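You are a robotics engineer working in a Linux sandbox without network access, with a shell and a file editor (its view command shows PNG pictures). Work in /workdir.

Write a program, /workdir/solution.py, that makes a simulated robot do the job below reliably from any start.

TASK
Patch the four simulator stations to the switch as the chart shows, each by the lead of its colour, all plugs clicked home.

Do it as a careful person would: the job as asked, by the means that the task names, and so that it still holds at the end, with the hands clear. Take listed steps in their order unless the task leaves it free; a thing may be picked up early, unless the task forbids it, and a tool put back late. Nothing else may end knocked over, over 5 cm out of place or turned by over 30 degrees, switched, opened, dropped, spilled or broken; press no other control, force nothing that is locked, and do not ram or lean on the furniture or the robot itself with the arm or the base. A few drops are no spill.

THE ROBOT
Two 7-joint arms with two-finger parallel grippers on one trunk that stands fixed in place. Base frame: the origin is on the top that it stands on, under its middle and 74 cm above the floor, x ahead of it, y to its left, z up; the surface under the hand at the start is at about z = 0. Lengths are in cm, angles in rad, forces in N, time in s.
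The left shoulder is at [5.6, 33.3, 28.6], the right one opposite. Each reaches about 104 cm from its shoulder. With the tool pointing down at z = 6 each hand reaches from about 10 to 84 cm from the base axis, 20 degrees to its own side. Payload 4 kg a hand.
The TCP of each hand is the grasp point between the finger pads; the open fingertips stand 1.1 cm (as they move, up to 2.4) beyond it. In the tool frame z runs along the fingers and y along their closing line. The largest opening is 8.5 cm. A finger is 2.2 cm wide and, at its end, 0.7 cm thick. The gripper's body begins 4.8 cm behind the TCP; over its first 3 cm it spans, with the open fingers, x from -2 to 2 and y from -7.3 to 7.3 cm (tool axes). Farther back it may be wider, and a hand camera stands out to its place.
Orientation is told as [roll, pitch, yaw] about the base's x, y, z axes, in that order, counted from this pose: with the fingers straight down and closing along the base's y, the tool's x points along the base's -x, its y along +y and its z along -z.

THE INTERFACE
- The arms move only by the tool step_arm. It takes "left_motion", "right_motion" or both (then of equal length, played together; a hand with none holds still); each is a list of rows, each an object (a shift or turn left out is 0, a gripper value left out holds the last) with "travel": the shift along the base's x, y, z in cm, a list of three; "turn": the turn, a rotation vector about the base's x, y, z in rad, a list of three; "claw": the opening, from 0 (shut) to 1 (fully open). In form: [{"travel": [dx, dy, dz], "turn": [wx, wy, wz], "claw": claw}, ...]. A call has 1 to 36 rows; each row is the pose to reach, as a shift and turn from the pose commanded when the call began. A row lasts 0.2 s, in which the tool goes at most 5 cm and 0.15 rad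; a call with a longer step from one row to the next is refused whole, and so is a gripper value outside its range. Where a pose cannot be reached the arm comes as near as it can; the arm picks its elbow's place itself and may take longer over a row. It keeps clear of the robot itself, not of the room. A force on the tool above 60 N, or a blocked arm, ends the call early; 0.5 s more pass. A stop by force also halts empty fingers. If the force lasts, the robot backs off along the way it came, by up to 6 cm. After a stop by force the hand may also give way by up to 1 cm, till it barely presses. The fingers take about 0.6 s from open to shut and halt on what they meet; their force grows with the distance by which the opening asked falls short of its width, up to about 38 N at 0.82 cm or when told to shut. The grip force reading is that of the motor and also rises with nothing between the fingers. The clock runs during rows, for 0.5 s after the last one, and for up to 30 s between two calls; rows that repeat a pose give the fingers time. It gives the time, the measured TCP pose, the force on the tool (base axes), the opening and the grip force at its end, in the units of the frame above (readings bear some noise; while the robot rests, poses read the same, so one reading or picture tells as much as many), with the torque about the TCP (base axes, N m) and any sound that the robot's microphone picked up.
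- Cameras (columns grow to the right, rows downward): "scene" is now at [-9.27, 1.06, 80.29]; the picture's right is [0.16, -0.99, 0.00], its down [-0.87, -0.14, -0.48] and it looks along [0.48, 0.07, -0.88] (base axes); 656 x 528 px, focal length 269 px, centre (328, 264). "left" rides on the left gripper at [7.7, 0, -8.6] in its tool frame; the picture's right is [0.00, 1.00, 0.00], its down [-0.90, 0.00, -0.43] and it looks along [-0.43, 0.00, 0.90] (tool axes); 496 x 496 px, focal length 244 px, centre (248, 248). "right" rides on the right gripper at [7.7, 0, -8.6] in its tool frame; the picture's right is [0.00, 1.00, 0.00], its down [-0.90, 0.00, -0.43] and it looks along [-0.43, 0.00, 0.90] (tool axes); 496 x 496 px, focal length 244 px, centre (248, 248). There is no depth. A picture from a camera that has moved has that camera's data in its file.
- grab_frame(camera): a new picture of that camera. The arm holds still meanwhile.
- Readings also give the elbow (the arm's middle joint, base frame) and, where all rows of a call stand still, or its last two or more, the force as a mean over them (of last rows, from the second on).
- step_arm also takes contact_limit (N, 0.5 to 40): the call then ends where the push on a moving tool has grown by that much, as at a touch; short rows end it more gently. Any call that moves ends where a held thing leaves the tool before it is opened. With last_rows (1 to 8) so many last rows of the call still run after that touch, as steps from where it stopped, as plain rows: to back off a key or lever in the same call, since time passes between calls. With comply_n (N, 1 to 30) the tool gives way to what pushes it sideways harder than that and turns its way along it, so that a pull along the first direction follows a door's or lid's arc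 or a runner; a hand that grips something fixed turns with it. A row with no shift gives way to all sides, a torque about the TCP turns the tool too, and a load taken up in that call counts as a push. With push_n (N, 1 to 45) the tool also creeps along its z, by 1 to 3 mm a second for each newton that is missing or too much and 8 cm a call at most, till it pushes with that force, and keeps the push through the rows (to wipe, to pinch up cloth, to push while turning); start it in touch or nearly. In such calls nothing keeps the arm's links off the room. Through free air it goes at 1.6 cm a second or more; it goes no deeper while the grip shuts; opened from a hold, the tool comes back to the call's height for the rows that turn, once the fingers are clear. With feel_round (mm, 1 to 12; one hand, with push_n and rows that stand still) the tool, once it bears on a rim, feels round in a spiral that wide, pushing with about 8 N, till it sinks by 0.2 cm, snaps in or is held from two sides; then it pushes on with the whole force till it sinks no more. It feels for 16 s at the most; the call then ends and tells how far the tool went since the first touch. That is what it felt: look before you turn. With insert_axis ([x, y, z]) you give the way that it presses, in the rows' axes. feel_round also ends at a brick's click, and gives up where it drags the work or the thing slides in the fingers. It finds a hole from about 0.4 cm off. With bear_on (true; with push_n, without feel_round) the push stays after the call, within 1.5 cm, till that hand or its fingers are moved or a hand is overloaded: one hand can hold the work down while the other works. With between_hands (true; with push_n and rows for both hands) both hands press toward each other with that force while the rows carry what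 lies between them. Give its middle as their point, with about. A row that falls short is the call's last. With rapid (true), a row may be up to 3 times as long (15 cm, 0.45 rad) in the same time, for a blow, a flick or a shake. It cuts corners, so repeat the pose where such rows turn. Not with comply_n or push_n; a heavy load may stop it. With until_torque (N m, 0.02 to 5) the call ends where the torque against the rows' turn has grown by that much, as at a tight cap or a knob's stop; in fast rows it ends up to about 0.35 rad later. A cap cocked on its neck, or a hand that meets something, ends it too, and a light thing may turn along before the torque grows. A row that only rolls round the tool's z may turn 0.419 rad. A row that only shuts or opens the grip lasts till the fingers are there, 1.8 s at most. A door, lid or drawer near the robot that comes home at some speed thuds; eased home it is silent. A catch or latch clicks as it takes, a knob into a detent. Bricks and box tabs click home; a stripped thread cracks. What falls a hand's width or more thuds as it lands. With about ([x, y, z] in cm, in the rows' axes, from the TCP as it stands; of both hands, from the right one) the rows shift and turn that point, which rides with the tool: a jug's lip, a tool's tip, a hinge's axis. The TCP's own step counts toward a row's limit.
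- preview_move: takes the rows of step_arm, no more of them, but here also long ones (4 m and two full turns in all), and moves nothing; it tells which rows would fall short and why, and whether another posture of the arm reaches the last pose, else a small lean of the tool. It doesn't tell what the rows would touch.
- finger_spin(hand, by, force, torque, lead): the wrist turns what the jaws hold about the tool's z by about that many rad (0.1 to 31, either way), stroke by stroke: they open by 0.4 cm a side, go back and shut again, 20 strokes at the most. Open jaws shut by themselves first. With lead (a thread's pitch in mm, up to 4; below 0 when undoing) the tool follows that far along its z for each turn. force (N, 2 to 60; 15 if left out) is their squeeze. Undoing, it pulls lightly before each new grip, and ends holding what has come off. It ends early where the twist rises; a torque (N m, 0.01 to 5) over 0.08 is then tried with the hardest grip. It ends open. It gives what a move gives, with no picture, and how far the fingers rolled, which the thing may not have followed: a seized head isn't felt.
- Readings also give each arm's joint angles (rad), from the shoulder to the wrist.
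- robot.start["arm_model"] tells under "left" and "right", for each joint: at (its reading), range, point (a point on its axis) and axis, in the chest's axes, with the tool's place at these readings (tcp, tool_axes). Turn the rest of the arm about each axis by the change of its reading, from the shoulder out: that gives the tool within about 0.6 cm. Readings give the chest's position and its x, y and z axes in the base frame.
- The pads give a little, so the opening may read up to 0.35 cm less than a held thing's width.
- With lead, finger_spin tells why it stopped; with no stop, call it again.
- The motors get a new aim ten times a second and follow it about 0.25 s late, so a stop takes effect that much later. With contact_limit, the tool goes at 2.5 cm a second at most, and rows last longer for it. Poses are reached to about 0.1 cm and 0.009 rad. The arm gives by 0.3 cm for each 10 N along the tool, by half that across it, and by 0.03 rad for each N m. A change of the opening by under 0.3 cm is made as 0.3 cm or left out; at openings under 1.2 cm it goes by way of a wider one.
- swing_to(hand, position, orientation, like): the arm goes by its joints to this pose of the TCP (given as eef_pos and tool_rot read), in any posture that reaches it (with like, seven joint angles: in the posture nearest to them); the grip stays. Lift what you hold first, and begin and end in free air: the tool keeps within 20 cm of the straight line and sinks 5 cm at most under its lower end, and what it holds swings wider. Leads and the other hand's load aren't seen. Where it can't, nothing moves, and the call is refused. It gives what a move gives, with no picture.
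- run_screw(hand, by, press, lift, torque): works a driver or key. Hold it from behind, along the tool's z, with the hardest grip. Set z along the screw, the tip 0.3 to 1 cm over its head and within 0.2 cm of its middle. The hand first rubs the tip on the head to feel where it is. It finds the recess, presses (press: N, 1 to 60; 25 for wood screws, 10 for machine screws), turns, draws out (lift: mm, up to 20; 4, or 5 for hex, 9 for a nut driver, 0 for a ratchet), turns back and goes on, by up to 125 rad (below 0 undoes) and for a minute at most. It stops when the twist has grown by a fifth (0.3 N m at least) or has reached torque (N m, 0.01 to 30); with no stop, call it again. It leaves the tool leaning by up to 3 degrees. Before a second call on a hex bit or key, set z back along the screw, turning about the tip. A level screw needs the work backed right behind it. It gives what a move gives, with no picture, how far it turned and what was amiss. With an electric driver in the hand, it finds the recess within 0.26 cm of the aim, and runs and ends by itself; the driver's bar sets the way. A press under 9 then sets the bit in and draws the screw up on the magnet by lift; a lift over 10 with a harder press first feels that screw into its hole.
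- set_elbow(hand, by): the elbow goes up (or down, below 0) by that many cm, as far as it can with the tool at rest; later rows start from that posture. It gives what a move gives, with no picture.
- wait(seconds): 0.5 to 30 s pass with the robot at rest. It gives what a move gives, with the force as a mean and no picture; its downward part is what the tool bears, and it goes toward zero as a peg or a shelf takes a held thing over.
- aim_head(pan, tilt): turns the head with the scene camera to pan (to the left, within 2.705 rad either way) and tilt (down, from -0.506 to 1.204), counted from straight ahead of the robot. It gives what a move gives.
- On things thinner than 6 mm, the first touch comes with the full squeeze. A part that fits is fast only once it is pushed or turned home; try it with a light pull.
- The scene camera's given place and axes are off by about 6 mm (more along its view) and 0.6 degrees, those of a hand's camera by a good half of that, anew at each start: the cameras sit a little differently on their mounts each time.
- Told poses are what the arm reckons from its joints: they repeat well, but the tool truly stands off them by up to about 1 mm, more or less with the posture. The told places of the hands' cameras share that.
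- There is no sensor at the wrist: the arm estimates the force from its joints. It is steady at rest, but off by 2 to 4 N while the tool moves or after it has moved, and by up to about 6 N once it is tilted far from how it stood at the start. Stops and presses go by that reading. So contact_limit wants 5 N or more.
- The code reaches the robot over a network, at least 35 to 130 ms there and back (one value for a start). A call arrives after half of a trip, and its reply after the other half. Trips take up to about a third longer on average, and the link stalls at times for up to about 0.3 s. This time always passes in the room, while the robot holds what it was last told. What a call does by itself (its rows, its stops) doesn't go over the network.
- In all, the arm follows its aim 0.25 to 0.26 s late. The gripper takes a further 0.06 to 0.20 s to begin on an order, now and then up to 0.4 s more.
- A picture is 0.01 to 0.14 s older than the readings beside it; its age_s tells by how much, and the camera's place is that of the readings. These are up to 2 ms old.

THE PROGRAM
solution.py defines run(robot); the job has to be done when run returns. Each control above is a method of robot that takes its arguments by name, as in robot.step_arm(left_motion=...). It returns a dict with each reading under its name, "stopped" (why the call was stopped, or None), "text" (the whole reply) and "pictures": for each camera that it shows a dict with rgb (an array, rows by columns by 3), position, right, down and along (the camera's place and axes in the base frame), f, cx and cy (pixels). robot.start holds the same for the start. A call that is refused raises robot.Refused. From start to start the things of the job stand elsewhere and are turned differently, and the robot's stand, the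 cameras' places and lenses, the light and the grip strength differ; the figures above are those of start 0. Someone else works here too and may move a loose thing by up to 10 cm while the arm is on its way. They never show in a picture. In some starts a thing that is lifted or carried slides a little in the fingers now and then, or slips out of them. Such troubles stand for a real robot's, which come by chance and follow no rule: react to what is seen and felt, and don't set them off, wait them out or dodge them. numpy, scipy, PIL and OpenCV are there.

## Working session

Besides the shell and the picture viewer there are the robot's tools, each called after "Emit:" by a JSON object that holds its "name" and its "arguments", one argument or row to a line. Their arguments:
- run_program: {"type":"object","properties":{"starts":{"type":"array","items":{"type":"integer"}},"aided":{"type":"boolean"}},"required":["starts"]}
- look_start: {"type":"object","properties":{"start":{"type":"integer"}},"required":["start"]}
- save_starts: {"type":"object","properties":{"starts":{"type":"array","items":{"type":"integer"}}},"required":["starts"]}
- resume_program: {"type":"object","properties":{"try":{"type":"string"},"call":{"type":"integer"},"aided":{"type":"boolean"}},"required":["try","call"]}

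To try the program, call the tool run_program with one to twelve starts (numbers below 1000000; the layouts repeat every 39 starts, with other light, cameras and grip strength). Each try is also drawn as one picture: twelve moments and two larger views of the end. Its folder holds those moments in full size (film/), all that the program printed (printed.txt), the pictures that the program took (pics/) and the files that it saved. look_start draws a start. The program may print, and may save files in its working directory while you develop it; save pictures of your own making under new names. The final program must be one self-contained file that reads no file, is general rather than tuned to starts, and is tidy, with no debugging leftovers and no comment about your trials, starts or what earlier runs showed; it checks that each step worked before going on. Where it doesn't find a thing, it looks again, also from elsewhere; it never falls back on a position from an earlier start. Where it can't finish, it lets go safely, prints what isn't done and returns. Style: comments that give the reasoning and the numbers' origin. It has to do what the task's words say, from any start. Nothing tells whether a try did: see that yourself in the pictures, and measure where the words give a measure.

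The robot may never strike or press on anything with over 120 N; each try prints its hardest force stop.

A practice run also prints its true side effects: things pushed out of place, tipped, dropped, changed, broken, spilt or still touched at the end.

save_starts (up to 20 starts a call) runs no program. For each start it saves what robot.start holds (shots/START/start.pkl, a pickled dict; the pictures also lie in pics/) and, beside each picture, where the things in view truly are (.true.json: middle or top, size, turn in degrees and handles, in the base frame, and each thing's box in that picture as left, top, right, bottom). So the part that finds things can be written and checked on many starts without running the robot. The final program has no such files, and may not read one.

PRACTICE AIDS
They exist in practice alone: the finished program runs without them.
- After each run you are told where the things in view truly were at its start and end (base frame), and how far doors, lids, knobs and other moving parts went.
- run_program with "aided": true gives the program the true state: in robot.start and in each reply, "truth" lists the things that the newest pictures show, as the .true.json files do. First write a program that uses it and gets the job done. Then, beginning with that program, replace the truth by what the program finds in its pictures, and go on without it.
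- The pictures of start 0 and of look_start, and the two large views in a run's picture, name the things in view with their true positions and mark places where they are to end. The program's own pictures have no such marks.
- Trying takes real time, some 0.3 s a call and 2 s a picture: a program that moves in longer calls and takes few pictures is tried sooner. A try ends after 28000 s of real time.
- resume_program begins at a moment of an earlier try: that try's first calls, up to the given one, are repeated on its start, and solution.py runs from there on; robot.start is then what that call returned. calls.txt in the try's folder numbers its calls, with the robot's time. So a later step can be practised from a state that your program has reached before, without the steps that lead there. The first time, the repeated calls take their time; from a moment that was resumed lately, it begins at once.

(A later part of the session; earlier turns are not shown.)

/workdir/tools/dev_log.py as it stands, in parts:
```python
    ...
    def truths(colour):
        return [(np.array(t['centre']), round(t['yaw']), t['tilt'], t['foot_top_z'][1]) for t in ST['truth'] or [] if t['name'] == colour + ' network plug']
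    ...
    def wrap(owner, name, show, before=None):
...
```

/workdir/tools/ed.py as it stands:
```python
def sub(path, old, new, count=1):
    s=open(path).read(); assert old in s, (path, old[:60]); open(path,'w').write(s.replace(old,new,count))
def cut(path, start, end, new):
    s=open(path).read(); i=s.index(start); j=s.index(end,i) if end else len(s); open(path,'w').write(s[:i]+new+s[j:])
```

```bash
cd /workdir && cat src/i_job.py | tail -n +291; cat tools/dev_log.py; cat tools/state.py
```

```text
        wide_grip, costs = self.note_width(colour, frame), self.port_costs(colour)
        for port in [route.port] + [port for port in costs if port != route.port and costs[port] < 7]:
            onward = self.planner(arm, colour).onward(arm.tool, frame, route.lean, port, wide_grip)
            if onward and onward.awkward <= route.awkward + 1 and self.can_carry(arm.tool, onward):
                return onward
        raise Setback(f"as it is held, the {colour} plug can't reach a port")

    def push_from_behind(self, colour, route, latches):
        """For a plug that stands in its port but slides in the fingers: they close on its cord and bear on the boot."""
        arm, self.held, self.last_seen[colour] = self.arm, None, route.goal[:3, 3]
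        arm.set_opening(GRIP_OPENING)
        tool = route.goal @ grip_pose(route.lean)
        corner = placed(tool, [np.sign(route.lean) * FINGER_HALF_WIDTH, 0, FINGER_REACH])
        arm.move([shifted(arm.tool, 1.5 * Z)], contact_limit=SNAG_FORCE)
        arm.move([shifted(tool, route.goal[:3, 3] + (BOOT_HALF[0] + UNLATCHED + 0.4) * Z - corner)], contact_limit=SNAG_FORCE)
        arm.set_opening(0.0)
        arm.press_down(latches)

    def push_home(self, colour, route):
        """Feel for the port and push till the latch clicks."""
        arm, latches = self.arm, self.arm.latches
        self.check_hold(colour)
        arm.move([docking_way(route.goal @ np.linalg.inv(self.held), route.run_in)[1]], contact_limit=SNAG_FORCE)
        # Feeling, the hand turns with the torque on it; so it only pushes gently then, as far as the latch.
        arm.play([{"travel": [0, 0, 0]}] * 5, push_n=10, feel_round=4, insert_axis=[0, 0, -1])
        if arm.latches > latches:
            return
        # A plug that tips over on the rim also sinks, but goes aside by more; it must not be forced.
        self.check_hold(colour)
        *aside, height = (arm.tool @ self.held - route.goal)[:3, 3]
        if height + 0.7 * np.hypot(*aside) > NOSE_LENGTH - 0.25:
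            arm.move([shifted(arm.tool, 0.7 * Z)], contact_limit=SNAG_FORCE)
            raise Setback(f"the {colour} plug has missed its port")
        arm.press_down(latches)
        if arm.latches <= latches and arm.is_held_sideways():
            self.push_from_behind(colour, route, latches)
        if arm.latches <= latches:
            raise Setback(f"the {colour} plug did not click home")

    def plug_in(self, colour, frame, route):
        arm, route = self.arm, self.onward_route(colour, frame, route)
        self.misses.append(route.goal)
        arm.move([raised(arm.tool, frame)], contact_limit=SNAG_FORCE)
        self.check_hold(colour)
        front = docking_way(route.goal @ np.linalg.inv(self.held), route.run_in)[0]
        arm.move(carry(arm.tool, front, route.way), contact_limit=SNAG_FORCE)
        self.push_home(colour, route)
        self.filled[route.port], self.held = colour, None
        del self.felt[colour], self.misses[-1]
        arm.set_opening(GRIP_OPENING)
        self.back_away(arm, [-DRAW_BACK * arm.tool[:3, 2], DRAW_BACK * Z])
        self.withdraw(arm, upward=not leans_forward(route.goal))

    def let_go(self):
        """Take a held plug back the way it came, open, and withdraw."""
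        arm, held, self.held = self.arm, self.held, None
        try:
            if held is not None and arm.opening > 0.9 and len(arm.trail) > 1:
                start, *rest = arm.trail
                way_back = [tool for tool in rest[::-1] if tool[2, 3] > start[2, 3] + 1.2]
                if not arm.feels_something(way_back + [shifted(start, 1.2 * Z)], SNAG_FORCE + 5):
                    arm.feels_something([start], 8)
        except Setback as setback:
            print(setback)
        try:
            arm.set_opening(GRIP_OPENING)
            if arm.tool[2, 3] < 5:
                self.back_away(arm, [3.5 * Z, -4 * arm.tool[:3, 2], 2 * Z])
            self.withdraw(arm)
        except Setback as setback:
            print(setback)

    # ---- freeing a plug that the fingers can't get at

    def cord_holds(self, colour, line, views):
        """(cm from the loose end, frame like a plug's) to take hold of a cord by; first those near that end and clear of cords."""
        anchors = {name: self.anchor(name) for name in self.patches if name != colour}
        others = [cord_line(views, name, seat_poses(self.arm.rail, port, True)[0], self.is_open)
                  for name, port in anchors.items() if port is not None]
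        holds = []
        for i in range(2, len(line) - 2):
            middle, along = line[i - 1:i + 2].mean(0), unit(line[i + 2] - line[i - 2])
            if abs(along[2]) < 0.7:
                top, near = unit(Z - along[2] * along), np.vstack([*others, line[:max(i - 4, 0)], line[i + 5:], 99 * Z])
                crowded = np.linalg.norm(near[:, None] - middle - np.arange(5)[:, None] * Z, axis=2).min() < 2.2
                tried = sum(np.linalg.norm(middle - place) < 3 for place in self.pulled_at)
                # Deep between the pads, or by the fingertips where the cord lies on a box.
                holds += [(i + 15 * (crowded + tried) - 2 * depth, i, plug_pose(middle - depth * top, nose, top))
                          for nose in (along, -along) for depth in (1.8, -0.2)[:1 + (middle[2] > BOX_TOP)]]
        return [hold[1:] for hold in sorted(holds, key=lambda hold: hold[0])]

    def pull_goals(self, colour, line, rest, hold, views):
        """Places to draw a cord to, the best first: so far off its line that its end comes out 10 cm before the ports."""
        goals, place = self.open_bench(), hold[:3, 3] * [1, 1, 0]
        usable = goals[:, 0] < self.rail[0, 3] - 10
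        if self.anchor(colour) is not None:
            usable &= np.linalg.norm(goals - port_points(self.rail)[self.anchor(colour)], axis=1) < TETHER
        goals = goals[usable]
        needed = 5 + 0.3 * rest + 0.7 * max(line[0, 0] - self.rail[0, 3] + 10, 0)
        away = np.linalg.norm(goals[:, None, :2] - line[:, :2], axis=2).min(1)
        taken = other_leads_at(views, colour, place + (goals - place)[:, None] * np.linspace(0.1, 1.1, 40)[:, None])[0]
        return goals[np.argsort(np.abs(away - needed) + 0.4 * np.linalg.norm(goals - place, axis=1) + 5 * taken.any(1))][:5]

    def pull_cord(self, colour, plugs):
        """Draw the lead's loose end into the open: its cord runs through the fingers as they slide over the bench."""
        anchor, self.attempts = self.anchor(colour), []
        if not plugs and anchor is None:
            raise Setback(f"the {colour} lead was not found")
        start = plugs[0] if plugs else seat_poses(self.arm.rail, anchor, True)[0]
        middle = (start[:3, 3] + self.last_seen[colour]) / 2 + 2 * Z
        views = [view for aside in (-7, 7) for view in self.views_round(middle + aside * Y)]
        views += self.look_across(self.arm, middle - 2 * X, X)
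        line = cord_line(views, colour, start, self.is_open)[::1 if plugs else -1]
        pulls = ((arm, hold, self.planner(arm, colour).pull(hold, lean, goals))
                 for rest, hold in self.cord_holds(colour, line, views)
                 for goals in [self.pull_goals(colour, line, rest, hold, views)]
                 for arm, lean in product(self.able_arms(), CARRYING_LEANS[:3]))
        arm, hold, pull = next((option for option in pulls if option[2]), (None, None, None))
        if pull is None:
            raise Setback(f"neither arm can take the {colour} plug or its cord")
        self.arm, (posture, (above, grasp, *way)) = arm, pull
        self.pulled_at.append(hold[:3, 3])
        self.park(self.other(arm))
        self.travel(arm, posture, above)
        arm.feels_something([grasp], 10)
        arm.set_opening(0.0)
        if arm.opening < CORD_RADIUS:
            raise Setback(f"the fingers missed the {colour} cord")
        arm.set_opening(1.0)            # too narrow for a boot
        arm.feels_something(way, TUG_FORCE)
        self.last_seen[colour] = (arm.tool[:3, 3] + line[0]) / 2 * [1, 1, 0]
        self.let_go()

    # ---- the whole job

    def choose(self, colour, plugs, views):
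        """The best Choice: straight to a port, or by way of another spot; or None."""
        choice = self.way_to_port(colour, plugs)
        detour = DETOUR_COST * (1 + 0.5 * self.moves[colour])
        if choice is None or choice.cost > detour + 5:
            other = self.way_to_spot(colour, plugs, views)
            if other and (choice is None or other.cost + detour < choice.cost):
                return other
        return choice

    def advance(self, colour):
        """One step nearer: a plug goes into a port, or to a better place, or the other arm takes over."""
        plugs, views = self.look_for(colour)
        hopeful = [plug for plug in plugs
                   if sum(np.linalg.norm(attempt.place - plug[:3, 3]) < 3 for attempt in self.attempts) < 4]
        choice = self.choose(colour, plugs, views) if hopeful else None
        if choice is None:
            self.pull_cord(colour, plugs)
            return
        _, arm, plug, route = choice
        # The arm that grips should have seen the plug itself, as its own errors then cancel; it gets one chance.
        self.handed_over, self.arm = arm is not self.arm and not self.handed_over, arm
        if self.handed_over:
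            return
        self.attempts.append(Attempt(arm, route.lean, plug[:3, 3]))
        frame = self.grip(colour, plug, route, views)
        if route.port is None:
            self.lay_down(colour, frame, route)
            self.moves[colour] += 1
        else:
            self.plug_in(colour, frame, route)
            self.attempts, self.moves[colour] = [], 0

    def latch_is_missing(self):
        return sum(arm.latches for arm in self.arms) < len(self.filled)

    def reopen(self, port):
        colour = self.filled.pop(port)
        self.last_seen[colour] = port_points(self.rail)[port] * [1, 1, 0] - 8 * X
        print(f"the {colour} plug has come out of its port")

    def inspect(self):
        """A tug on a cord can unlatch its plug: every filled port is looked at, and reopened if need be."""
        heights, groups = {}, (range(SWITCH_PORTS), range(SWITCH_PORTS, len(PORT_OFFSETS)))
        for ports in sorted(groups, key=lambda ports: abs(port_points(self.rail)[ports, 1].mean() - self.arm.tool[1, 3])):
            middle, ports = port_points(self.rail)[ports].mean(0), set(ports) & set(self.filled)
            for arm in self.able_arms() if ports else ():
                views = self.look_at(arm, middle) + self.look_across(arm, middle, X)
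                if views:
                    self.arm = arm
                    break
            for port in ports:
                colour, seat = self.filled[port], seat_poses(self.arm.rail, port, True)[0]
                # Other cords may hide a plug in one view; an empty port lacks the colour in all.
                shares = [unfilled_share(view, colour, seat) for view in views]
                if min((share for share in shares if share is not None), default=0) > 0.5:
                    self.reopen(port)
                elif showing(views, colour, seat):
                    heights[port] = self.in_port(colour, port, showing(views, colour, seat)).pose[2, 3]
        if self.latch_is_missing() and heights:         # then a plug still stands in its port, a little higher
            self.reopen(max(heights, key=heights.get))

    def arrange(self, patches, views):
        """The order of the leads.

        A lead that lies on another goes before it, or it would be dragged along.  Each lead
        should keep one port outside the filled ones (see port_costs).  For the rest, the leads
        nearest the boxes go first, before other leads' arches hang over them.
        """
        grid = plane_grid(self.rail, (-30, -4), (-50, 45), 10, CORD_RADIUS)
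        for colour in patches:
            seen = sum(view.sample(grid, view.colours[colour]) > COLOURED for view in views) + 1e-6
            self.last_seen[colour] = np.average(grid.reshape(-1, 3), 0, seen.ravel())
        on_top = lying_on(views, grid)

        def cost(order):
            buried = sum(on_top[later, earlier] > on_top[earlier, later] + 1 for earlier, later in combinations(order, 2))
            enclosed = sum(all(lies_between(port, [other for earlier in order[:i] for other in patches[earlier]])
                               for port in patches[colour]) for i, colour in enumerate(order))
            return buried, enclosed, sum(i * self.last_seen[colour][0] for i, colour in enumerate(order))

        return {colour: patches[colour] for colour in min(permutations(patches), key=cost)}

    def measure(self):
        """Each arm measures the ports while they are still open; the first that can also reads the chart."""
        self.find_rail()
        for arm in self.arms:
            arm.set_opening(GRIP_OPENING)
        middle, views, patches = port_points(self.rail).mean(0), [], None
        for arm in sorted(self.arms, key=lambda arm: np.linalg.norm(arm.linkage.points[1] - middle)):
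            try:
                own_views, self.arm = self.survey(arm), arm
                views += own_views
                patches = patches or self.study_chart(arm, own_views)
            except Setback as setback:
                print(setback)
        if not patches:
            raise Setback("the chart has not been read")
        for y in (-20, 18):
            views += self.views_round(placed(self.rail, [-11, y, 0]))
        self.patches = self.arrange(patches, views)

    def patch_all(self):
        self.measure()
        steps, inspected = Counter(), False
        for _ in range(60):
            # A lead that gives trouble waits while the others have their turn.
            colour = min(filter(self.open_ports, self.patches), key=lambda name: steps[name] // 16, default=None)
            if colour is None and inspected:
                return
            try:
                if (colour is None or self.latch_is_missing()) and not inspected:
                    self.inspect()
                    inspected = True
                else:
                    steps[colour], inspected = steps[colour] + 1, False
                    self.advance(colour)
            except Setback as setback:
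                print(setback)
                self.let_go()

    def stand_clear(self):
        for arm in (self.arm, self.other(self.arm)):
            try:
                self.park(arm)
            except Setback as setback:
                print(setback)


def run(robot):
    patcher = Patcher(robot)
    try:
        patcher.patch_all()
    except Setback as setback:
        print(f"Not done: no lead is patched, as {setback}.")
    if patcher.rail is not None:
        patcher.stand_clear()
    for colour in patcher.patches:
        if patcher.open_ports(colour):
            print(f"Not done: {len(patcher.open_ports(colour))} of the {colour} lead's plugs are not in their ports.")

# ---- development logging
import sys, pickle, time, traceback, functools, builtins
_run = run; CAP = 2300
def run(robot):
    np.set_printoptions(precision=2, suppress=True, linewidth=220)
    LOG, TXT, JL, ST = [], [], [], dict(clock=0, truth=None, n=0)
    def say(*a): TXT.append('%6.1f #%d v%d ' % (ST['clock'], ST['n'], len(LOG)) + ' '.join(str(x) for x in a))
    G = globals(); STUCK = []; POS = []
    G['print'] = lambda *a: (say('PRINT', *a) if not hasattr(a[0], 'told') else None)
    def call2(r):
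        a = ST['P'].arm; return dict(a.play([{'travel': [0, 0, 0]}]), stopped=r['stopped'], text='')
    class Spy:
        Refused = robot.Refused; start = robot.start
        def __getattr__(self, name):
            def call(**k):
                ST['n'] += 1
                if ST['clock'] > CAP: raise TimeoutError('cap')
                try: r = getattr(robot, name)(**k)
                except robot.Refused as e:
                    say('REFUSAL', name, k.get('hand'), str(e)[:60], 'from', JL and JL[-1][2].get(k.get('hand')), 'like', np.array(k.get('like', 0)).round(3).tolist()); raise
                ST['clock'] = r.get('clock', ST['clock'])
                if r.get('truth') and r.get('pictures'): ST['truth'] = r['truth']
                heard = [l for l in r['text'].split('\n') if 'heard' in l or 'first touch' in l]
                if r.get('stopped') or heard:
                    sides = [s for s in ('left', 'right') if s + '_motion' in k]
                    say('   ', name, {a: b for a, b in k.items() if 'motion' not in a and a not in ('position','orientation','like')}, r.get('stopped'), heard, ['F%s at%s w%.2f' % (np.array(r[s + '_force']), np.array(r[s + '_eef_pos']), r[s + '_gripper_width']) for s in sides])
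                    if 'feel_round' in k and ST.get('P') and ST['P'].held is not None:
                        P = ST['P']; P.arm.read(r); say('    SEAT est', np.linalg.solve(P.arm.rail, P.arm.tool @ P.held)[:3, 3] - [0, PORT_OFFSETS[ST['port']], SEATED_HEIGHT])
                ST['text'] = r['text']; POS.append({s: np.array(r.get(s + '_eef_pos', 0)) for s in ('left', 'right')}); JL.append((ST['n'], name, {s: r.get(s + '_joint angles') for s in ('left', 'right')}))
                if name == 'preview_move' and 'short' in r['text']: say('PREVIEW', r['text'][:260])
                return r
            return call
    def truths(colour):
        return [(np.array(t['centre']), round(t['yaw']), t['tilt'], t['foot_top_z'][1]) for t in ST['truth'] or [] if t['name'] == colour + ' network plug']
    def near(c, p): return sorted(truths(c), key=lambda t: np.linalg.norm(t[0] - p))[:1]
    def ps(P): return '%s nose%s roll%.0f' % (P[:3, 3], P[:3, 0], np.degrees(np.arctan2(P[2, 1], P[2, 2])))
    def hs(H): 
        G = np.linalg.inv(H); return 'tip%s lean%.1f' % (G[:3, 3] + FINGER_REACH * G[:3, 2], np.degrees(np.arctan2(-G[2, 2], G[0, 2])))
    def wrap(owner, name, show, before=None):
        if not isinstance(owner, dict) and not hasattr(owner, name): return
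        f = getattr(owner, name) if not isinstance(owner, dict) else owner[name]
        def g(*a, **k):
            t = time.process_time()
            if before: before(*a)
            try: r = f(*a, **k)
            except Setback as e:
                if not hasattr(e, 'told'): say('SETBACK in', name, ':', e, [l for l in ST['text'].split('\n') if 'short' in l] if 'short' in str(e) else '', mis()); e.told = 1; 'no free way' in str(e) and STUCK.append(ST['travel'])
                raise
            m = show(r, *a) if show else None
            if m: say(name, m, '(%.1fs)' % (time.process_time() - t))
            return r
        if isinstance(owner, dict): owner[name] = g
        else: setattr(owner, name, g)
    wrap(Arm, 'picture', lambda v, arm: LOG.append((arm.side, dict(rgb=v.rgb, told=v.told, camera=v.camera, focal=v.focal, centre=v.centre, tool=v.tool, opening=v.opening, truth=[t for t in ST['truth'] or [] if 'plug' in t['name']], note=None))))
    wrap(G, 'fit_plug', lambda r, *a: ST.update(fit=r))
    def mis(): return 'mis %.2f/%.2f' % ST['fit'][1:] if ST.get('fit') else 'nofit'
    def cs(C):
        if not C: return 'none'
        r = C.route
        return '%s plug%s port %s lean %.0f roll %.2f cost %.1f %s way%s' % (C.arm.side, C.plug[:2, 3].round(), r.port, np.degrees(r.lean), r.frame[2, 1], C.cost, ps(r.goal) if r.port is None else r.goal[:2, 2].round(), r.way)
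    wrap(Patcher, '__init__', lambda r, s, *a: ST.update(P=s))
    wrap(Patcher, 'survey', lambda r, s, arm: '%s %s' % (arm.side, arm.rail[:2, 3]))
    wrap(Patcher, 'study_chart', lambda r, *a: str(r))
    wrap(Patcher, 'look_for', lambda r, s, c, *a: '%s %s %s T%s' % (c, s.arm.side, [ps(p) for p in r[0]], [t for t in truths(c) if not 6.5 < t[0][2] < 6.95]))
    wrap(Patcher, 'way_to_port', lambda r, *a: cs(r) if len(a) == 3 else None); wrap(Patcher, 'way_to_spot', lambda r, *a: cs(r))
    wrap(Patcher, 'look_again', lambda r, s, c, *a: LOG[-1][1].update(note=('near', c, r)) or ps(r) + ' ' + mis())
    wrap(Patcher, 'grip', lambda r, s, c, *a: 'w %.2f %s' % (s.arm.opening, hs(s.held)))
    wrap(Patcher, 'onward_route', lambda r, *a: 'port %d seat%s run %s way%s' % (r.port, r.goal[:2, 2].round(), r.run_in, r.way))
    wrap(Patcher, 'check_hold', lambda r, s, c, *a: LOG[-1][1].update(note=('held', c, s.arm.tool @ s.held)) or '%s %s at %s T%s' % (hs(s.held), mis(), placed(s.arm.tool @ s.held, [.65, 0, 0]), near(c, s.arm.tool[:3, 3])))
    wrap(Patcher, 'push_home', lambda r, s, c, R: 'DONE %s %d' % (c, R.port), lambda s, c, R: ST.update(port=R.port))
    wrap(Arm, 'press_down', lambda r, a, n: 'snap' if a.latches > n else 'NOSNAP F%s' % a.force)
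    wrap(Patcher, 'arrange', lambda r, s, *a: str(r) + str(s.last_seen))
    wrap(Arm, 'is_held_sideways', lambda r, a: '%s %.2f' % (r, np.linalg.norm(POS[-2][a.side] - POS[-3][a.side]))); wrap(Patcher, 'push_from_behind', lambda r, *a: 'done'); wrap(G, 'lying_on', lambda r, *a: str(dict(r)))
    wrap(Patcher, 'cord_holds', lambda r, *a: '%d' % len(r)); wrap(RoutePlanner, 'pull', lambda r, s, h, l, y: r and '%s lean %.0f to %s' % (ps(h), np.degrees(l), r[1][-1][:3, 3])); wrap(Patcher, 'pull_cord', lambda r, s, c: 'pulled T%s' % truths(c))
    wrap(Patcher, 'travel', None, lambda s, arm, q, goal=None: ST.update(travel=dict(side=arm.side, a=arm.joints, b=q, goal=goal, rail=s.rail, chart=s.chart, filled=dict(s.filled), other=s.other(arm).joints)))
    wrap(Patcher, 'inspect', lambda r, s: 'filled %s latches %d' % (sorted(s.filled), sum(a.latches for a in s.arms)))
    wrap(G, 'unfilled_share', lambda r, v, c, p: '%s %s %s' % (c, p[:2, 3], r and round(r, 2)) if sys._getframe(2).f_code.co_name == 'inspect' or sys._getframe(3).f_code.co_name == 'inspect' and sys._getframe(2).f_code.co_name != 'showing' else None)
    wrap(Patcher, 'in_port', lambda r, s, c, p, v: '%s %d %s T%s' % (c, p, r and ('%s %.2f/%.2f' % (np.linalg.solve(s.arm.rail, r.pose)[:3, 3] - [0, PORT_OFFSETS[p], SEATED_HEIGHT], r.misfit, r.unfilled)), near(c, port_points(s.rail)[p])) if p in s.filled or (r and r.unfilled < .3) else None)
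    wrap(Patcher, 'look_across', lambda r, s, arm, p, a: 'none' if not r else None)
    wrap(Patcher, 'withdraw', lambda r, s, arm, *a: 'to %s' % arm.tool[:3, 3])
    wrap(Patcher, 'lay_down', lambda r, *a: 'laid')
    for name in G.get('EXTRA_WRAPS', []): wrap(Patcher, name, lambda r, *a: 'ok ' + str(r)[:150])
    wrap(Patcher, 'back_away', None)
    for name in ('advance', 'let_go', 'plug_in'): wrap(Patcher, name, None)
    try: _run(Spy())
    except TimeoutError: say('CAP')
    except Exception: say('CRASH', traceback.format_exc()); builtins.print(TXT[-1][-150:])
    finally:
        P = ST.get('P')
        say('END filled', sorted(P.filled) if P else None, 'setbacks', sum('SETBACK' in l for l in TXT)); builtins.print(TXT[-1])
        pickle.dump(STUCK, open('stuck.pkl', 'wb'))
        pickle.dump(JL, open('joints.pkl', 'wb'))
        open('log.txt', 'w').write('\n'.join(TXT) + '\n')
        pickle.dump(LOG, open('views.pkl', 'wb'))
# rebuild a Patcher's knowledge from a run's views and log
from vw import *
import re
def state(run, upto):
    s=int(run.split('start')[1]); V=views(run); L=open(f'/workdir/runs/{run}/log.txt').read()
    st=pickle.load(open(f'/workdir/shots/{s%39}/start.pkl','rb')); st['text']=''
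    out=dict(mount={},rail={})
    for m in re.finditer(r'v(\d+) survey (\w+) \[\s*([\d.]+)\s+([\d.]+)',L):
        n=int(m.group(1)); vs=V[n-3:n]; side=m.group(2)
        out['mount'][side]=np.linalg.solve(vs[0].told,vs[0].camera) if False else None
        rail0=pose([float(m.group(3)),float(m.group(4)),0],np.eye(3))
        for v in vs: v.camera=v.told
        mount,rail=calibrate(vs,align_rail(vs[0],rail0)); out['mount'][side]=mount; out['rail'][side]=rail
    n=int(re.search(r'v(\d+) study_chart',L).group(1)); side=V[n-1].side
    out['chart']=locate_chart([v for v in V[:n] if v.side==side],out['rail'][side])
    out['filled']={int(m.group(3)):m.group(2) for m in re.finditer(r'#(\d+) v\d+ push_home DONE (\w+) (\d)',L) if int(m.group(1))<=upto}
    return st,V,out
APPLY='''
def restore(robot, S):
    P=Patcher(robot); P.chart=np.array(S['chart']); P.filled=dict(S['filled'])
    for a in P.arms: a.mount=np.array(S['mount'][a.side]); P.rail=a.rail=np.array(S['rail'][a.side])
    P.arms[0].latches=len(P.filled)
    P.patches={'red':(2,5),'yellow':(0,6),'green':(4,7),'purple':(1,8)}
    P.last_seen={c:placed(P.rail,[-12,8 if c in('red','green') else -10,0]) for c in P.patches}
    return P
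'''
exec(APPLY)
def lit(x): return {k:lit(v) for k,v in x.items()} if isinstance(x,dict) else (np.round(x,6).tolist() if isinstance(x,np.ndarray) else x)
if __name__=='__main__':
    # state.py RUN CALL 'python body using P' -> tools/x_resume.py (append after dev_log)
    st,V,S=state(sys.argv[1],int(sys.argv[2]))
    open('/workdir/tools/x_resume.py','w').write(APPLY+'STATE=%r\n'%lit(S)+'def _run(robot):\n    P=restore(robot,STATE)\n'+''.join('    '+l+'\n' for l in sys.argv[3].split('\n')))
```

```bash
cd /workdir && cat src/h_bench.py src/g_plug.py; cat tools/vw.py
```

```text
# ---------------------------------------------------------------- getting about the bench

class Bench:
    """What is known of the bench, and the moves through free air."""

    def __init__(self, robot):
        self.robot = robot
        self.arms = [Arm(robot, "right"), Arm(robot, "left")]
        self.rail = None
        self.chart = None
        self.filled = {}            # port: colour of the lead that has clicked into it

    def other(self, arm):
        return self.arms[arm is self.arms[0]]

    def room(self, arm, other_joints=None):
        other = self.other(arm)
        chart = chart_face(self.rail, 6.5, 0.0) if self.chart is None else self.chart       # cautious until measured
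        return Room(self.rail if arm.rail is None else arm.rail, chart, self.filled, arm.linkage,
                    other.linkage, other.joints if other_joints is None else other_joints)

    # ---- in and out among the cords

    def level_shifts(self, tool):
        """Ways out from under the leads' arches; rising there, the hand would hook one."""
        front = (placed(tool, HAND_BALLS[:, :3])[:, 0] + HAND_BALLS[:, 3]).max()
        depth = min(front - self.rail[0, 3] + ARCH_REACH, 15)
        if not self.filled or depth < 2 or tool[2, 3] > ARCH_HEIGHT:
            return []
        return [share * depth * (aside - X) for share in (1, 0.7, 0.4) for aside in (0, 0.3 * Z, 0.4 * Y, -0.4 * Y)]

    @staticmethod
    def rising_shifts(tool, height=18.0):
        rise = min(height - tool[2, 3], 10)
        return [rise * way for way in (Z, Z - 0.6 * X, -tool[:3, 2], Z / 2)] if rise > 2 else []

    def free_ways(self, arm, joints, tool, shifts):
        """(pose, posture) at the end of each straight way that is free, or no tighter than its start."""
        if not len(shifts):
            return []
        room, goals = self.room(arm), shifted(tool, np.array(shifts))
        grace = max(0.15 - room.slack(joints[None])[0], 0)
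        postures, slack = room.trace(np.tile(joints, (len(goals), 1)), [goals], grace=grace)
        return list(zip(goals[slack > 0], postures[slack > 0]))

    def back_away(self, arm, shifts):
        """Take the first free one of the ways; where a cord holds the hand back, return and take another."""
        start, tried = arm.tool, []
        for goal, _ in self.free_ways(arm, arm.joints, start, shifts):
            way = unit(goal[:3, 3] - start[:3, 3])
            if all(way @ other < 0.96 for other in tried):
                if not arm.feels_something([goal], TUG_FORCE):
                    return
                arm.feels_something([start], SNAG_FORCE)
                tried.append(way)

    def withdraw(self, arm, upward=False):
        """Into free air: on the level as the hand came in, or upward where its own cord now lies in that way."""
        if upward:
            back = -arm.tool[:3, 2]
            self.back_away(arm, [far * unit(way) for far in (10, 5) for way in (back, back + Z, Z, back - X, Z - X)])
            self.back_away(arm, self.rising_shifts(arm.tool, ARCH_HEIGHT + 4))
        else:
            self.back_away(arm, self.level_shifts(arm.tool))
            self.back_away(arm, self.rising_shifts(arm.tool))

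    def travel(self, arm, posture, goal=None):
        """Go to a posture.  A swing feels nothing, so near the cords the hand goes on by guarded, straight moves."""
        room, way_in = self.room(arm), []
        if goal is not None and room.slack(posture[None], aloft=True)[0] < 0:
            for shifts in (self.level_shifts, self.rising_shifts):
                for outer in self.free_ways(arm, posture, goal, shifts(goal))[:1]:
                    way_in, (goal, posture) = [goal] + way_in, outer
        for variant in range(4):
            way = room.swings(arm.joints, posture, variant)
            if way is not None and arm.swing(way, goal):
                if way_in:
                    arm.move(way_in, contact_limit=SNAG_FORCE)
                return
            if variant % 2:             # the tight place may be where the arm is
                self.back_away(arm, [far * unit(way) for far in (8, 4)
                                     for way in (Z, Z - X, Z + Y, Z - Y, -arm.tool[:3, 2], -X, X, Y, -Y)])
        raise Setback(f"no free way for the {arm.side} arm")

    def park(self, arm):
        """Out of the other arm's way, with the wrist left as it is if that is shorter."""
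        if not arm.parked:
            flipped = PARKED * [1, 1, 1, 1, 1, -1, 1] - [0, 0, 0, 0, np.pi, 0, 0]
            options = np.array([PARKED, flipped, flipped + [0, 0, 0, 0, 5.6, 0, 0]])
            options[:, 6] = np.clip(arm.joints[6], -2.6, 2.6)
            self.travel(arm, options[np.argmin(swing_length(arm.joints, options))])
            arm.parked = True

    # ---- looking

    def is_open(self, points, eye):
        """Could a plug be at these points, and be seen there past the boxes and the mast?"""
        lines = points[:, None] + unit(eye - points)[:, None] * np.arange(0.5, 14, 0.7)[:, None]
        far = points[:, None] + (eye - points)[:, None] * np.linspace(0.1, 1, 10)[:, None]
        off_chart = (points - self.chart[:3, 3]) @ self.chart[:3, 2] > 1.2
        return off_chart & (gap_to_boxes(self.rail, lines).min(1) > 0) & (gap_to_balls(far, Room.MAST).min(1) > 0)

    def view_from(self, arm, goals, costs):
        """A picture from the pose that is best reached high above everything; a list of one, or empty."""
        if not len(goals):
            return []
        seeds = np.array([arm.joints, [0.3, 0.6, -0.3, 1.6, 0.2, 1.3, 2.0], [0.3, 0.6, -0.3, 1.6, 0.2, 1.3, -1.0]])
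        goals, costs = np.repeat(goals, len(seeds), 0), np.repeat(costs, len(seeds))
        q, found = arm.linkage.solve(goals, np.resize(seeds, (len(goals), 7)))
        slack = self.room(arm, PARKED).slack(q, aloft=True)
        costs = costs + swing_length(arm.joints, q) - 0.5 * np.minimum(slack, 3)
        usable = np.flatnonzero(found & (slack > 0.5))
        for best in usable[np.argsort(costs[usable])][:7:3]:
            self.park(self.other(arm))
            try:
                self.travel(arm, q[best], goals[best])
            except Setback as setback:
                print(setback)
            else:
                return [arm.picture()]
        return []

    def view_of(self, arm, target, distance, headings, tilt=(0.0, 0.0), apart_from=()):
        """A view of a target, 11 cm or more from some others; the hand may lean by 20 degrees more to get there."""
        leans = [(0, 0), (0.35, 0), (-0.35, 0), (0, 0.35), (0, -0.35)]
        goals = np.array([viewing_pose(target, distance, heading, np.add(tilt, lean))
                          for heading in headings for lean in leans])
        good = np.ones(len(goals), bool)
        for view in apart_from:
            good &= np.linalg.norm(eye_of(goals) - view.camera[:3, 3], axis=1) > 11
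        return self.view_from(arm, goals[good], np.tile([0, 1, 1, 1, 1], len(headings))[good])

    def look_at(self, arm, target):
        """Two views of a place, some 15 cm apart; fewer where the arm can't get there."""
        views, headings = [], (0, 0.4, -0.4, 0.8, -0.8)
        for tilt in sorted([(0.24, 0.08), (-0.24, -0.12)], key=lambda tilt: tilt[0] * (arm.tool[1, 3] - target[1])):
            views += (self.view_of(arm, target, 30, headings, tilt, views)
                      or self.view_of(arm, target, 37, headings, tilt, views))
        return views

    def look_across(self, arm, place, across):
        """A view of a place from 30 degrees or more toward either end of a direction; a list of one, or empty."""
        tilts = [far * np.array([np.cos(angle), np.sin(angle)]) for far in (0.4, 0.65) for angle in np.arange(8) * np.pi / 4]
        goals = np.array([viewing_pose(place, far, heading, tilt)
                          for far in (23, 29) for heading in (0, 0.8, -0.8) for tilt in tilts])
        sights = eye_of(goals) - place
        slants = np.abs(unit(sights) @ across)
        good = (slants > 0.5) & self.is_open(np.tile(place, (len(goals), 1)), place + sights)
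        return self.view_from(arm, goals[good], (0.15 * np.linalg.norm(sights, axis=1) - 4 * slants)[good])

    def find_rail(self):
        """The rail's rough place, from the head; if it isn't seen, from other angles."""
        self.rail = glimpse_rail(View(self.robot.start["pictures"]["scene"]))
        for pan in (0.2, 0.7, -0.4):
            if self.rail is None:
                self.robot.aim_head(pan=pan, tilt=1.0)
                self.rail = glimpse_rail(View(self.robot.grab_frame(camera="scene")["pictures"]["scene"]))
        if self.rail is None:
            raise Setback("the switch was not found")

    def survey(self, arm):
        """Measure the rail with this arm's camera, and that camera's mount with it; gives the views."""
        stations, middle, switch = placed(self.rail, [(0, y, BOX_TOP) for y in (-13, -5, 5)])
        sights = [(middle, 25, (0, 0.2, -0.2)), (stations, 21, (0.75, 0.6)), (switch, 21, (-0.75, -0.6))]
        for distance in (0, 3, 7):
            views = []
            for target, far, headings in sights:
                views += (self.view_of(arm, target, far + distance, headings)
                          or self.view_of(arm, middle, far + distance + 4, headings))
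            rail = align_rail(views[0], self.rail) if len(views) > 1 else None
            found = rail is not None and calibrate(views, rail)
            if found:
                arm.mount, arm.rail = found
                self.rail = arm.rail
                return views
        raise Setback(f"the {arm.side} camera could not measure the ports")

    def study_chart(self, arm, views):
        """Where the chart stands, and {colour: its two ports}; more views are added until it is legible."""
        for y, height, far in ((-12, 15, 27), (-2, 15, 27), (-20, 13, 25), (6, 13, 25), (-8, 16, 34), (-8, 10, 24)):
            target = placed(self.rail, [9 + CHART_SLOPE * height, y, height])
            views = views + self.view_of(arm, target, far, (0, 0.2, -0.2), (0, -0.4))
            chart = locate_chart(views, arm.rail) if len(views) > 4 else None
            patches = chart is not None and read_chart(chart_rows(views, chart), port_labels(views, arm.rail))
            if patches:
                self.chart = chart
                return patches
        raise Setback("the chart could not be read")

# ---------------------------------------------------------------- seeing the plugs

def _ring(x, radius):
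    return [(x, radius * np.cos(a), radius * np.sin(a)) for a in np.arange(8) * np.pi / 4]


_CORNERS = np.array(list(product((-1, 1), repeat=3)))
# Convex parts of a plug, as points in its frame; the boot's edges are rounded by 2 mm.
BOOT = np.vstack([_CORNERS * (BOOT_HALF - 0.17 * (1 - keep)) for keep in np.eye(3)])
RELIEF = np.array(_ring(-BOOT_HALF[0], 0.52) + _ring(-BOOT_HALF[0] - RELIEF_LENGTH, 0.27))
STUB = np.array(_ring(-BOOT_HALF[0], CORD_RADIUS) + _ring(-BOOT_HALF[0] - 2.0, CORD_RADIUS))
NOSE = _CORNERS * [NOSE_LENGTH / 2, 0.65, 0.4] + (BOOT_HALF[0] + NOSE_LENGTH / 2) * X
COLOURED = 0.12                 # a lead's strength is 0.3 to 0.9, the bench's under 0.05
FREE = np.array([2.0, 2.0, 2.0, 1.0, 1.0, 1.0])         # how far a fit may stray from its guess

Sighting = namedtuple("Sighting", "pose misfit unfilled")


def _inside(view, points, pixels):
    """How far each pixel lies inside the outline of a convex part, in pixels."""
    outline = view.project(points)
    outline = outline[cv2.convexHull(outline.astype(np.float32), returnPoints=False)[:, 0]]
    edges = np.roll(outline, -1, 0) - outline
    normals = unit(np.c_[-edges[:, 1], edges[:, 0]] + 1e-9)
    return (pixels @ normals.T - (outline * normals).sum(1)).min(1)


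def _covered(view, plug, pixels):
    """How far each pixel would have the plug's colour; seen from the front, the nose hides some of it."""
    depth = np.max([_inside(view, placed(plug, part), pixels) for part in (BOOT, RELIEF, STUB)], 0)
    if (view.camera[:3, 3] - plug[:3, 3]) @ plug[:3, 0] > BOOT_HALF[0]:
        depth = np.minimum(depth, -_inside(view, placed(plug, NOSE), pixels))
    return 0.5 + 0.5 * np.tanh(depth / max(1.0, view.scale_at(plug[:3, 3]) / 12))


def _evidence(view, colour, plug):
    """Pixels round the plug, how far each has its colour, and their weights; None if it is mostly hidden."""
    scale = view.scale_at(plug[:3, 3])
    stride = int(scale / 12) + 1
    outline = view.project(placed(plug, np.vstack([BOOT, RELIEF])))
    low, high = np.int_(outline.min(0) - 0.9 * scale), np.int_(outline.max(0) + 0.9 * scale)
    size = np.array(view.rgb.shape[1::-1])
    if (low < -0.9 * scale).any() or (high > size + 0.9 * scale).any():
        return None
    low, high = np.maximum(low, 0), np.minimum(high, size)
    pixels = np.mgrid[low[0]:high[0]:stride, low[1]:high[1]:stride].reshape(2, -1).T
    at = pixels[:, 1], pixels[:, 0]
    strength = view.colours[colour][at]
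    own = strength > COLOURED
    others = np.any([image[at] > COLOURED for name, image in view.colours.items() if name != colour], 0)
    known = (view.unhidden[at] > 0) & ~others
    if known[_covered(view, plug, pixels) > 0.5].mean() < 0.5:
        return None
    full = 0.85 * np.percentile(strength[own], 60) if own.any() else 1.0
    return pixels, np.minimum(strength / full, 1), (known | own) * stride / 12


def _shares(plug, view, pixels, filled, weights):
    """The shares of the boot's outline that are unfilled or spill over, and that are unfilled."""
    covered = _covered(view, plug, pixels)
    near = _inside(view, placed(plug, BOOT), pixels) > -0.35 * view.scale_at(plug[:3, 3])
    errors = np.array([np.abs(covered - filled), np.maximum(covered - filled, 0)])
    return errors @ (weights * near) / (covered @ (weights * near) + 1e-6)


def fit_plug(views, colour, guess, leeway=FREE, rounds=2):
    """The pose whose outline best fills the colour in the views; None if no view shows the place.

    The misfit is the worst view's share of the outline that is unfilled or spills over.
    A cord behind the plug also spills over, so the unfilled share is given by itself, too.
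    """
    plug = guess

    def misfit(change):
        moved = nudged(guess, change)
        errors = [weights * (_covered(view, moved, pixels) - filled) for view, pixels, filled, weights in seen]
        return np.r_[np.concatenate(errors), 0.15 * change / leeway]

    change = np.zeros(6)
    for _ in range(rounds):
        seen = [(view, *found) for view in views for found in [_evidence(view, colour, plug)] if found]
        if not seen:
            return None
        change = least_squares(misfit, change + 1e-3, x_scale=0.2, max_nfev=14, ftol=1e-3).x
        plug = nudged(guess, change)
    return Sighting(plug, *np.max([_shares(plug, *evidence) for evidence in seen], 0))


def unfilled_share(view, colour, plug):
    """How much of a plug's outline lacks its colour in a view; None if the view doesn't show the place."""
    found = _evidence(view, colour, plug)
    return found and _shares(plug, view, *found)[1]


def showing(views, colour, plug):
    """The views that show a plug at this pose."""
    return [view for view in views for share in [unfilled_share(view, colour, plug)] if share is not None and share < 0.3]


def _thick_places(views, colour, is_open):
    """Points where all views that can see them show the colour as thick as a boot, the likeliest first."""
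    radii = [ndimage.distance_transform_edt(view.colours[colour] > COLOURED).astype(np.float32) for view in views]
    places = []
    for view, radius in zip(views, radii):
        smooth = ndimage.gaussian_filter(radius, 1.5)
        rows, columns = np.nonzero((smooth == ndimage.maximum_filter(smooth, 9)) & (radius > 2.9))
        for pixel in zip(columns, rows):
            points = view.at_height(np.array(pixel), np.arange(0.3, min(view.camera[2, 3] - 8, 24), 0.15)[:, None])
            votes, voters = 0, 0
            for other, other_radius in zip(views, radii):
                depth = (points - other.camera[:3, 3]) @ other.camera[:3, 2]
                cm = other.sample(points[None], other_radius)[0] * depth / other.focal
                sees = (other.sample(points[None], other.unhidden)[0] > 0) & is_open(points, other.camera[:3, 3])
                votes = votes + sees * np.where((cm > 0.42) & (cm < 1.15), np.minimum(cm, 0.75), -1.0)
                voters = voters + sees
            votes = np.where(voters > 1, votes, 0)
            if len(points) and votes.max() > 1.0:
                places.append((votes.max(), points[votes > votes.max() - 0.03].mean(0)))
    kept = []
    for _, place in sorted(places, key=lambda item: -item[0]):
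        if all(np.linalg.norm(place - other) > 1.2 for other in kept):
            kept.append(place)
    return kept


def _likely_noses(views, colour, place):
    """The nose's two likeliest directions: colour goes on behind the boot, and ends before it."""
    k = np.arange(300) + 0.5
    rise = 1 - k / 150
    noses = np.c_[np.sqrt(1 - rise ** 2)[:, None] * np.c_[np.cos(2.39996 * k), np.sin(2.39996 * k)], rise]
    along, signs = np.array([(-2.6, 1), (-2.1, 1), (-1.6, 1), (0.9, 1), (1.9, -1), (2.4, -1)]).T
    points = place + noses[:, None] * along[:, None]
    scores = sum(np.minimum(view.sample(points, cv2.GaussianBlur(view.colours[colour], (0, 0), 1)), 0.3) @ signs
                 for view in views)
    best = noses[scores.argmax()]
    return best, noses[np.where(noses @ best < 0.7, scores, -np.inf).argmax()]


def find_plugs(views, colour, is_open):
    """The plugs of a colour that two or more views agree on, the surest first.

    is_open(points, eye) tells where a plug could be and be seen from the eye.
    """
    found = []
    for place in _thick_places(views, colour, is_open)[:6]:
        clear = [view for view in views if is_open(place[None], view.camera[:3, 3])[0]]
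        guesses = [plug_pose(place, nose, unit(Z + 1e-3 * X - nose[2] * nose)) for nose in _likely_noses(clear, colour, place)]
        guesses = [pose(place, Rotation.from_matrix(guess[:3, :3]).as_matrix()) for guess in guesses]
        fits = [fit for guess in guesses for fit in [fit_plug(clear, colour, guess, rounds=1)] if fit]
        if fits:
            best = min(fits, key=lambda fit: fit.misfit).pose
            fits = [fit_plug(clear, colour, best @ pose([0, 0, 0], turn(roll * X))) for roll in (0, np.pi / 4)]
            found += sorted(filter(None, fits), key=lambda fit: fit.misfit)[:1]
    kept = []
    for fit in sorted(found, key=lambda fit: fit.misfit):
        place = fit.pose[:3, 3]
        touching = fit.misfit < 0.42 and fit.unfilled < 0.13 and place[2] < 1.5     # twins spill over each other's outlines
        if ((fit.misfit < 0.3 or touching) and sum(is_open(place[None], view.camera[:3, 3])[0] for view in views) > 1
                and all(np.linalg.norm(place - other.pose[:3, 3]) > 1.1 for other in kept)):
            kept.append(fit)
    return kept


def lying_on(views, grid):
    """{(upper, lower): votes} for leads that cross on a fine grid of the bench; the lower one is seen cut in two."""
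    votes = Counter()
    for view in views:
        pieces, near = {}, {}
        for colour, strength in view.colours.items():
            labels = ndimage.label(view.sample(grid, strength) > COLOURED, np.ones((3, 3)))[0]
            pieces[colour] = labels * (np.bincount(labels.ravel())[labels] > 40)        # specks are mixed colours
            near[colour] = ndimage.maximum_filter(pieces[colour] > 0, 13)
        for pair in combinations(pieces, 2):
            crossings, count = ndimage.label(near[pair[0]] & near[pair[1]])
            for crossing in range(1, count + 1):
                first, second = (len(set(pieces[colour][crossings == crossing]) - {0}) for colour in pair)
                if min(first, second) > 0 and first != second:
                    votes[pair if first < second else pair[::-1]] += 1
    return votes


def other_leads_at(views, colour, points):
    """For a grid of points on the bench: does a lead of another colour lie there, and does any view tell?

    A cord on the bench shows at the same place in all views; one in the air doesn't.
    """
    bare, seen = False, False
    for view in views:
        others = np.max([image for name, image in view.colours.items() if name != colour], 0) > COLOURED
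        sees = view.sample(points, view.unhidden) > 0
        bare |= sees & (view.sample(points, cv2.dilate(np.uint8(others), np.ones((7, 7)))) == 0)
        seen |= sees
    return seen & ~bare, seen


def cord_line(views, colour, plug, is_open):
    """Points 1 cm apart along a plug's cord, as far as the views show it.

    Many lines grow from the plug at once; those that keep nearest to the colour and bend least go on.
    """
    maps = []
    for view in views:
        own = view.colours[colour] > COLOURED
        covered = (np.max(list(view.colours.values()), 0) > COLOURED) & ~own
        distances = ndimage.distance_transform_edt(~own) - ndimage.distance_transform_edt(own)
        maps.append((view, np.float32(distances), np.uint8(view.unhidden & ~covered)))
    rng = np.random.default_rng(0)
    lines = placed(plug, [(x - BOOT_HALF[0] - RELIEF_LENGTH, 0, 0) for x in (1, 0)])[None]
    costs, gaps = np.zeros(1), np.zeros(1)
    while lines.shape[1] < CORD_LENGTH - 2 and gaps[0] < 5:
        parents = rng.integers(len(lines), size=2500)
        last = lines[parents, -1] - lines[parents, -2]
        steps = unit(last + 0.3 * rng.normal(size=last.shape))
        points = np.maximum(lines[parents, -1] + steps, [-np.inf, -np.inf, CORD_RADIUS])
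        misses = np.full((len(views), len(points)), 0.3)        # in cm; so much where a view can't tell
        for miss, (view, distances, known) in zip(misses, maps):
            sees = (view.sample(points[None], known)[0] > 0) & is_open(points, view.camera[:3, 3])
            off = view.sample(points[None], distances)[0] / view.scale_at(points.mean(0)) + CORD_RADIUS
            miss[sees] = np.clip(off[sees], 0, 0.7)
        totals = costs[parents] + misses.mean(0) + 0.15 * ((steps - last) ** 2).sum(1)
        order = np.argsort(totals)
        best = order[np.sort(np.unique(np.round(points[order] / 0.3), axis=0, return_index=True)[1])[:80]]
        shown = (misses < 0.28).sum(0) > 1 + 2 * (misses > 0.6).sum(0)
        lines = np.concatenate([lines[parents[best]], points[best, None]], 1)
        costs, gaps = totals[best], np.where(shown, 0, gaps[parents] + 1)[best]
    return lines[0, 1:lines.shape[1] - int(gaps[0])]
import sys,pickle,glob; sys.path.insert(0,'/workdir'); sys.path.insert(0,'/workdir/tools')
from lib import *
from mont import mont
np.set_printoptions(precision=2,suppress=True,linewidth=200)
def views(run):
    out=[]
    for s,d in pickle.load(open(f'/workdir/runs/{run}/views.pkl','rb')):
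        v=View.__new__(View); v.__dict__.update(d); v.side=s; out.append(v)
    return out
def bgr(v): return v.rgb[:,:,::-1].copy()
def edge(im,mask,col=(0,255,0)):
    c,_=cv2.findContours(mask.astype(np.uint8),cv2.RETR_LIST,cv2.CHAIN_APPROX_NONE); cv2.drawContours(im,c,-1,col,1); return im
def calibrated(run,s,idx):
    st=pickle.load(open(f'/workdir/shots/{s%39}/start.pkl','rb'))
    rail=glimpse_rail(View(st['pictures']['scene'])); V=views(run); vs=[V[i] for i in idx]
    for v in vs: v.camera=v.told
    m,r=calibrate(vs[:3],align_rail(vs[0],rail))
    for v in vs: v.camera=v.told@m
    return st,r,vs
```

```bash
cd /workdir && python - <<'E'
import sys; sys.path.insert(0,'tools')
from ed import *
sub('tools/dev_log.py',"wrap(Patcher, 'pull_cord', lambda r, s, c: 'pulled T%s' % truths(c))","wrap(Patcher, 'pull_cord', lambda r, s, c, *a: 'pulled T%s' % truths(c)); wrap(G, 'cord_line', lambda r, v, c, *a: '%s n %d %s' % (c, len(r), r[::4].round(1).tolist()))")
E
grep -n "v1[01][0-9] \|v12[0-9] " runs/035_start15/log.txt | cut -c1-260 | head -60; cat tools/t_trace.py | head -40
```

```text
155: 995.5 #435 v101 unfilled_share red [36.69  3.81] 0.11 (0.0s)
156: 995.5 #435 v101 unfilled_share red [36.69  3.81] 0.1 (0.0s)
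157: 995.5 #435 v101 unfilled_share red [36.69  3.81] 0.04 (0.0s)
158: 995.5 #435 v101 in_port red 5 [-0.03  0.07 -0.02] 0.15/0.08 T[(array([36.7,  3.9,  6.8]), 90, 3, 8.7)] (0.2s)
159: 995.5 #435 v101 unfilled_share yellow [36.72 -1.79] 0.99 (0.0s)
160: 995.5 #435 v101 unfilled_share yellow [36.72 -1.79] 0.99 (0.0s)
161: 995.5 #435 v101 unfilled_share yellow [36.72 -1.79] 0.76 (0.0s)
162: 995.5 #435 v101 PRINT the yellow plug has come out of its port
163: 995.5 #435 v101 inspect filled [0, 2, 5] latches 3 (1.1s)
164:1040.6 #466 v115 look_for yellow left [] T[(array([43.5, -4.7,  1.9]), -55, 24, 4.0)] (6.9s)
165:1054.7 #476 v120 cord_holds 0 (1.7s)
166:1054.7 #476 v120 SETBACK in pull_cord : neither arm can take the yellow plug or its cord  mis 0.69/0.63
167:1057.1 #477 v120 withdraw to [23.31 -1.77 16.47] (0.0s)
from state import *
from trace_dev import *
import time
class R: pass
def go(run,call,idx,colour,port=None,plug=None):
    st,V,S=state(run,call); r=R(); r.start=st; P=restore(r,lit(S)); V=views(run)
    vs=[V[i-1] for i in idx]
    if port is not None: plug=seat_poses(P.rail,port,True)[0]
    else:
        f=find_plugs(vs,colour,P.is_open); print([(x.pose[:3,3].round(1),round(x.misfit,2)) for x in f]); plug=f[0].pose
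    t=time.time(); line,shown=trace_cord(vs,colour,plug,P.is_open); print(run,round(time.time()-t,1),''.join('#' if s else '.' for s in shown)); print(line[::6].round(1).tolist(),line[-1].round(1))
    ims=[]
    for v in vs[-4:]:
        im=bgr(v).copy()
        for p,s in zip(v.project(line),shown): cv2.circle(im,tuple(int(round(x)) for x in p),1,(255,0,0) if s else (0,0,0),-1)
        ims.append(im[20:400])
    return ims
ims=go('035_start15',470,range(116,121),'yellow',0)+go('035_start15',470,range(110,116),'yellow',0)+go('035_start22',630,range(173,176),'green')+go('035_start28',430,range(97,100),'green')+[]
mont(ims,4,'/workdir/v/a.png')
```

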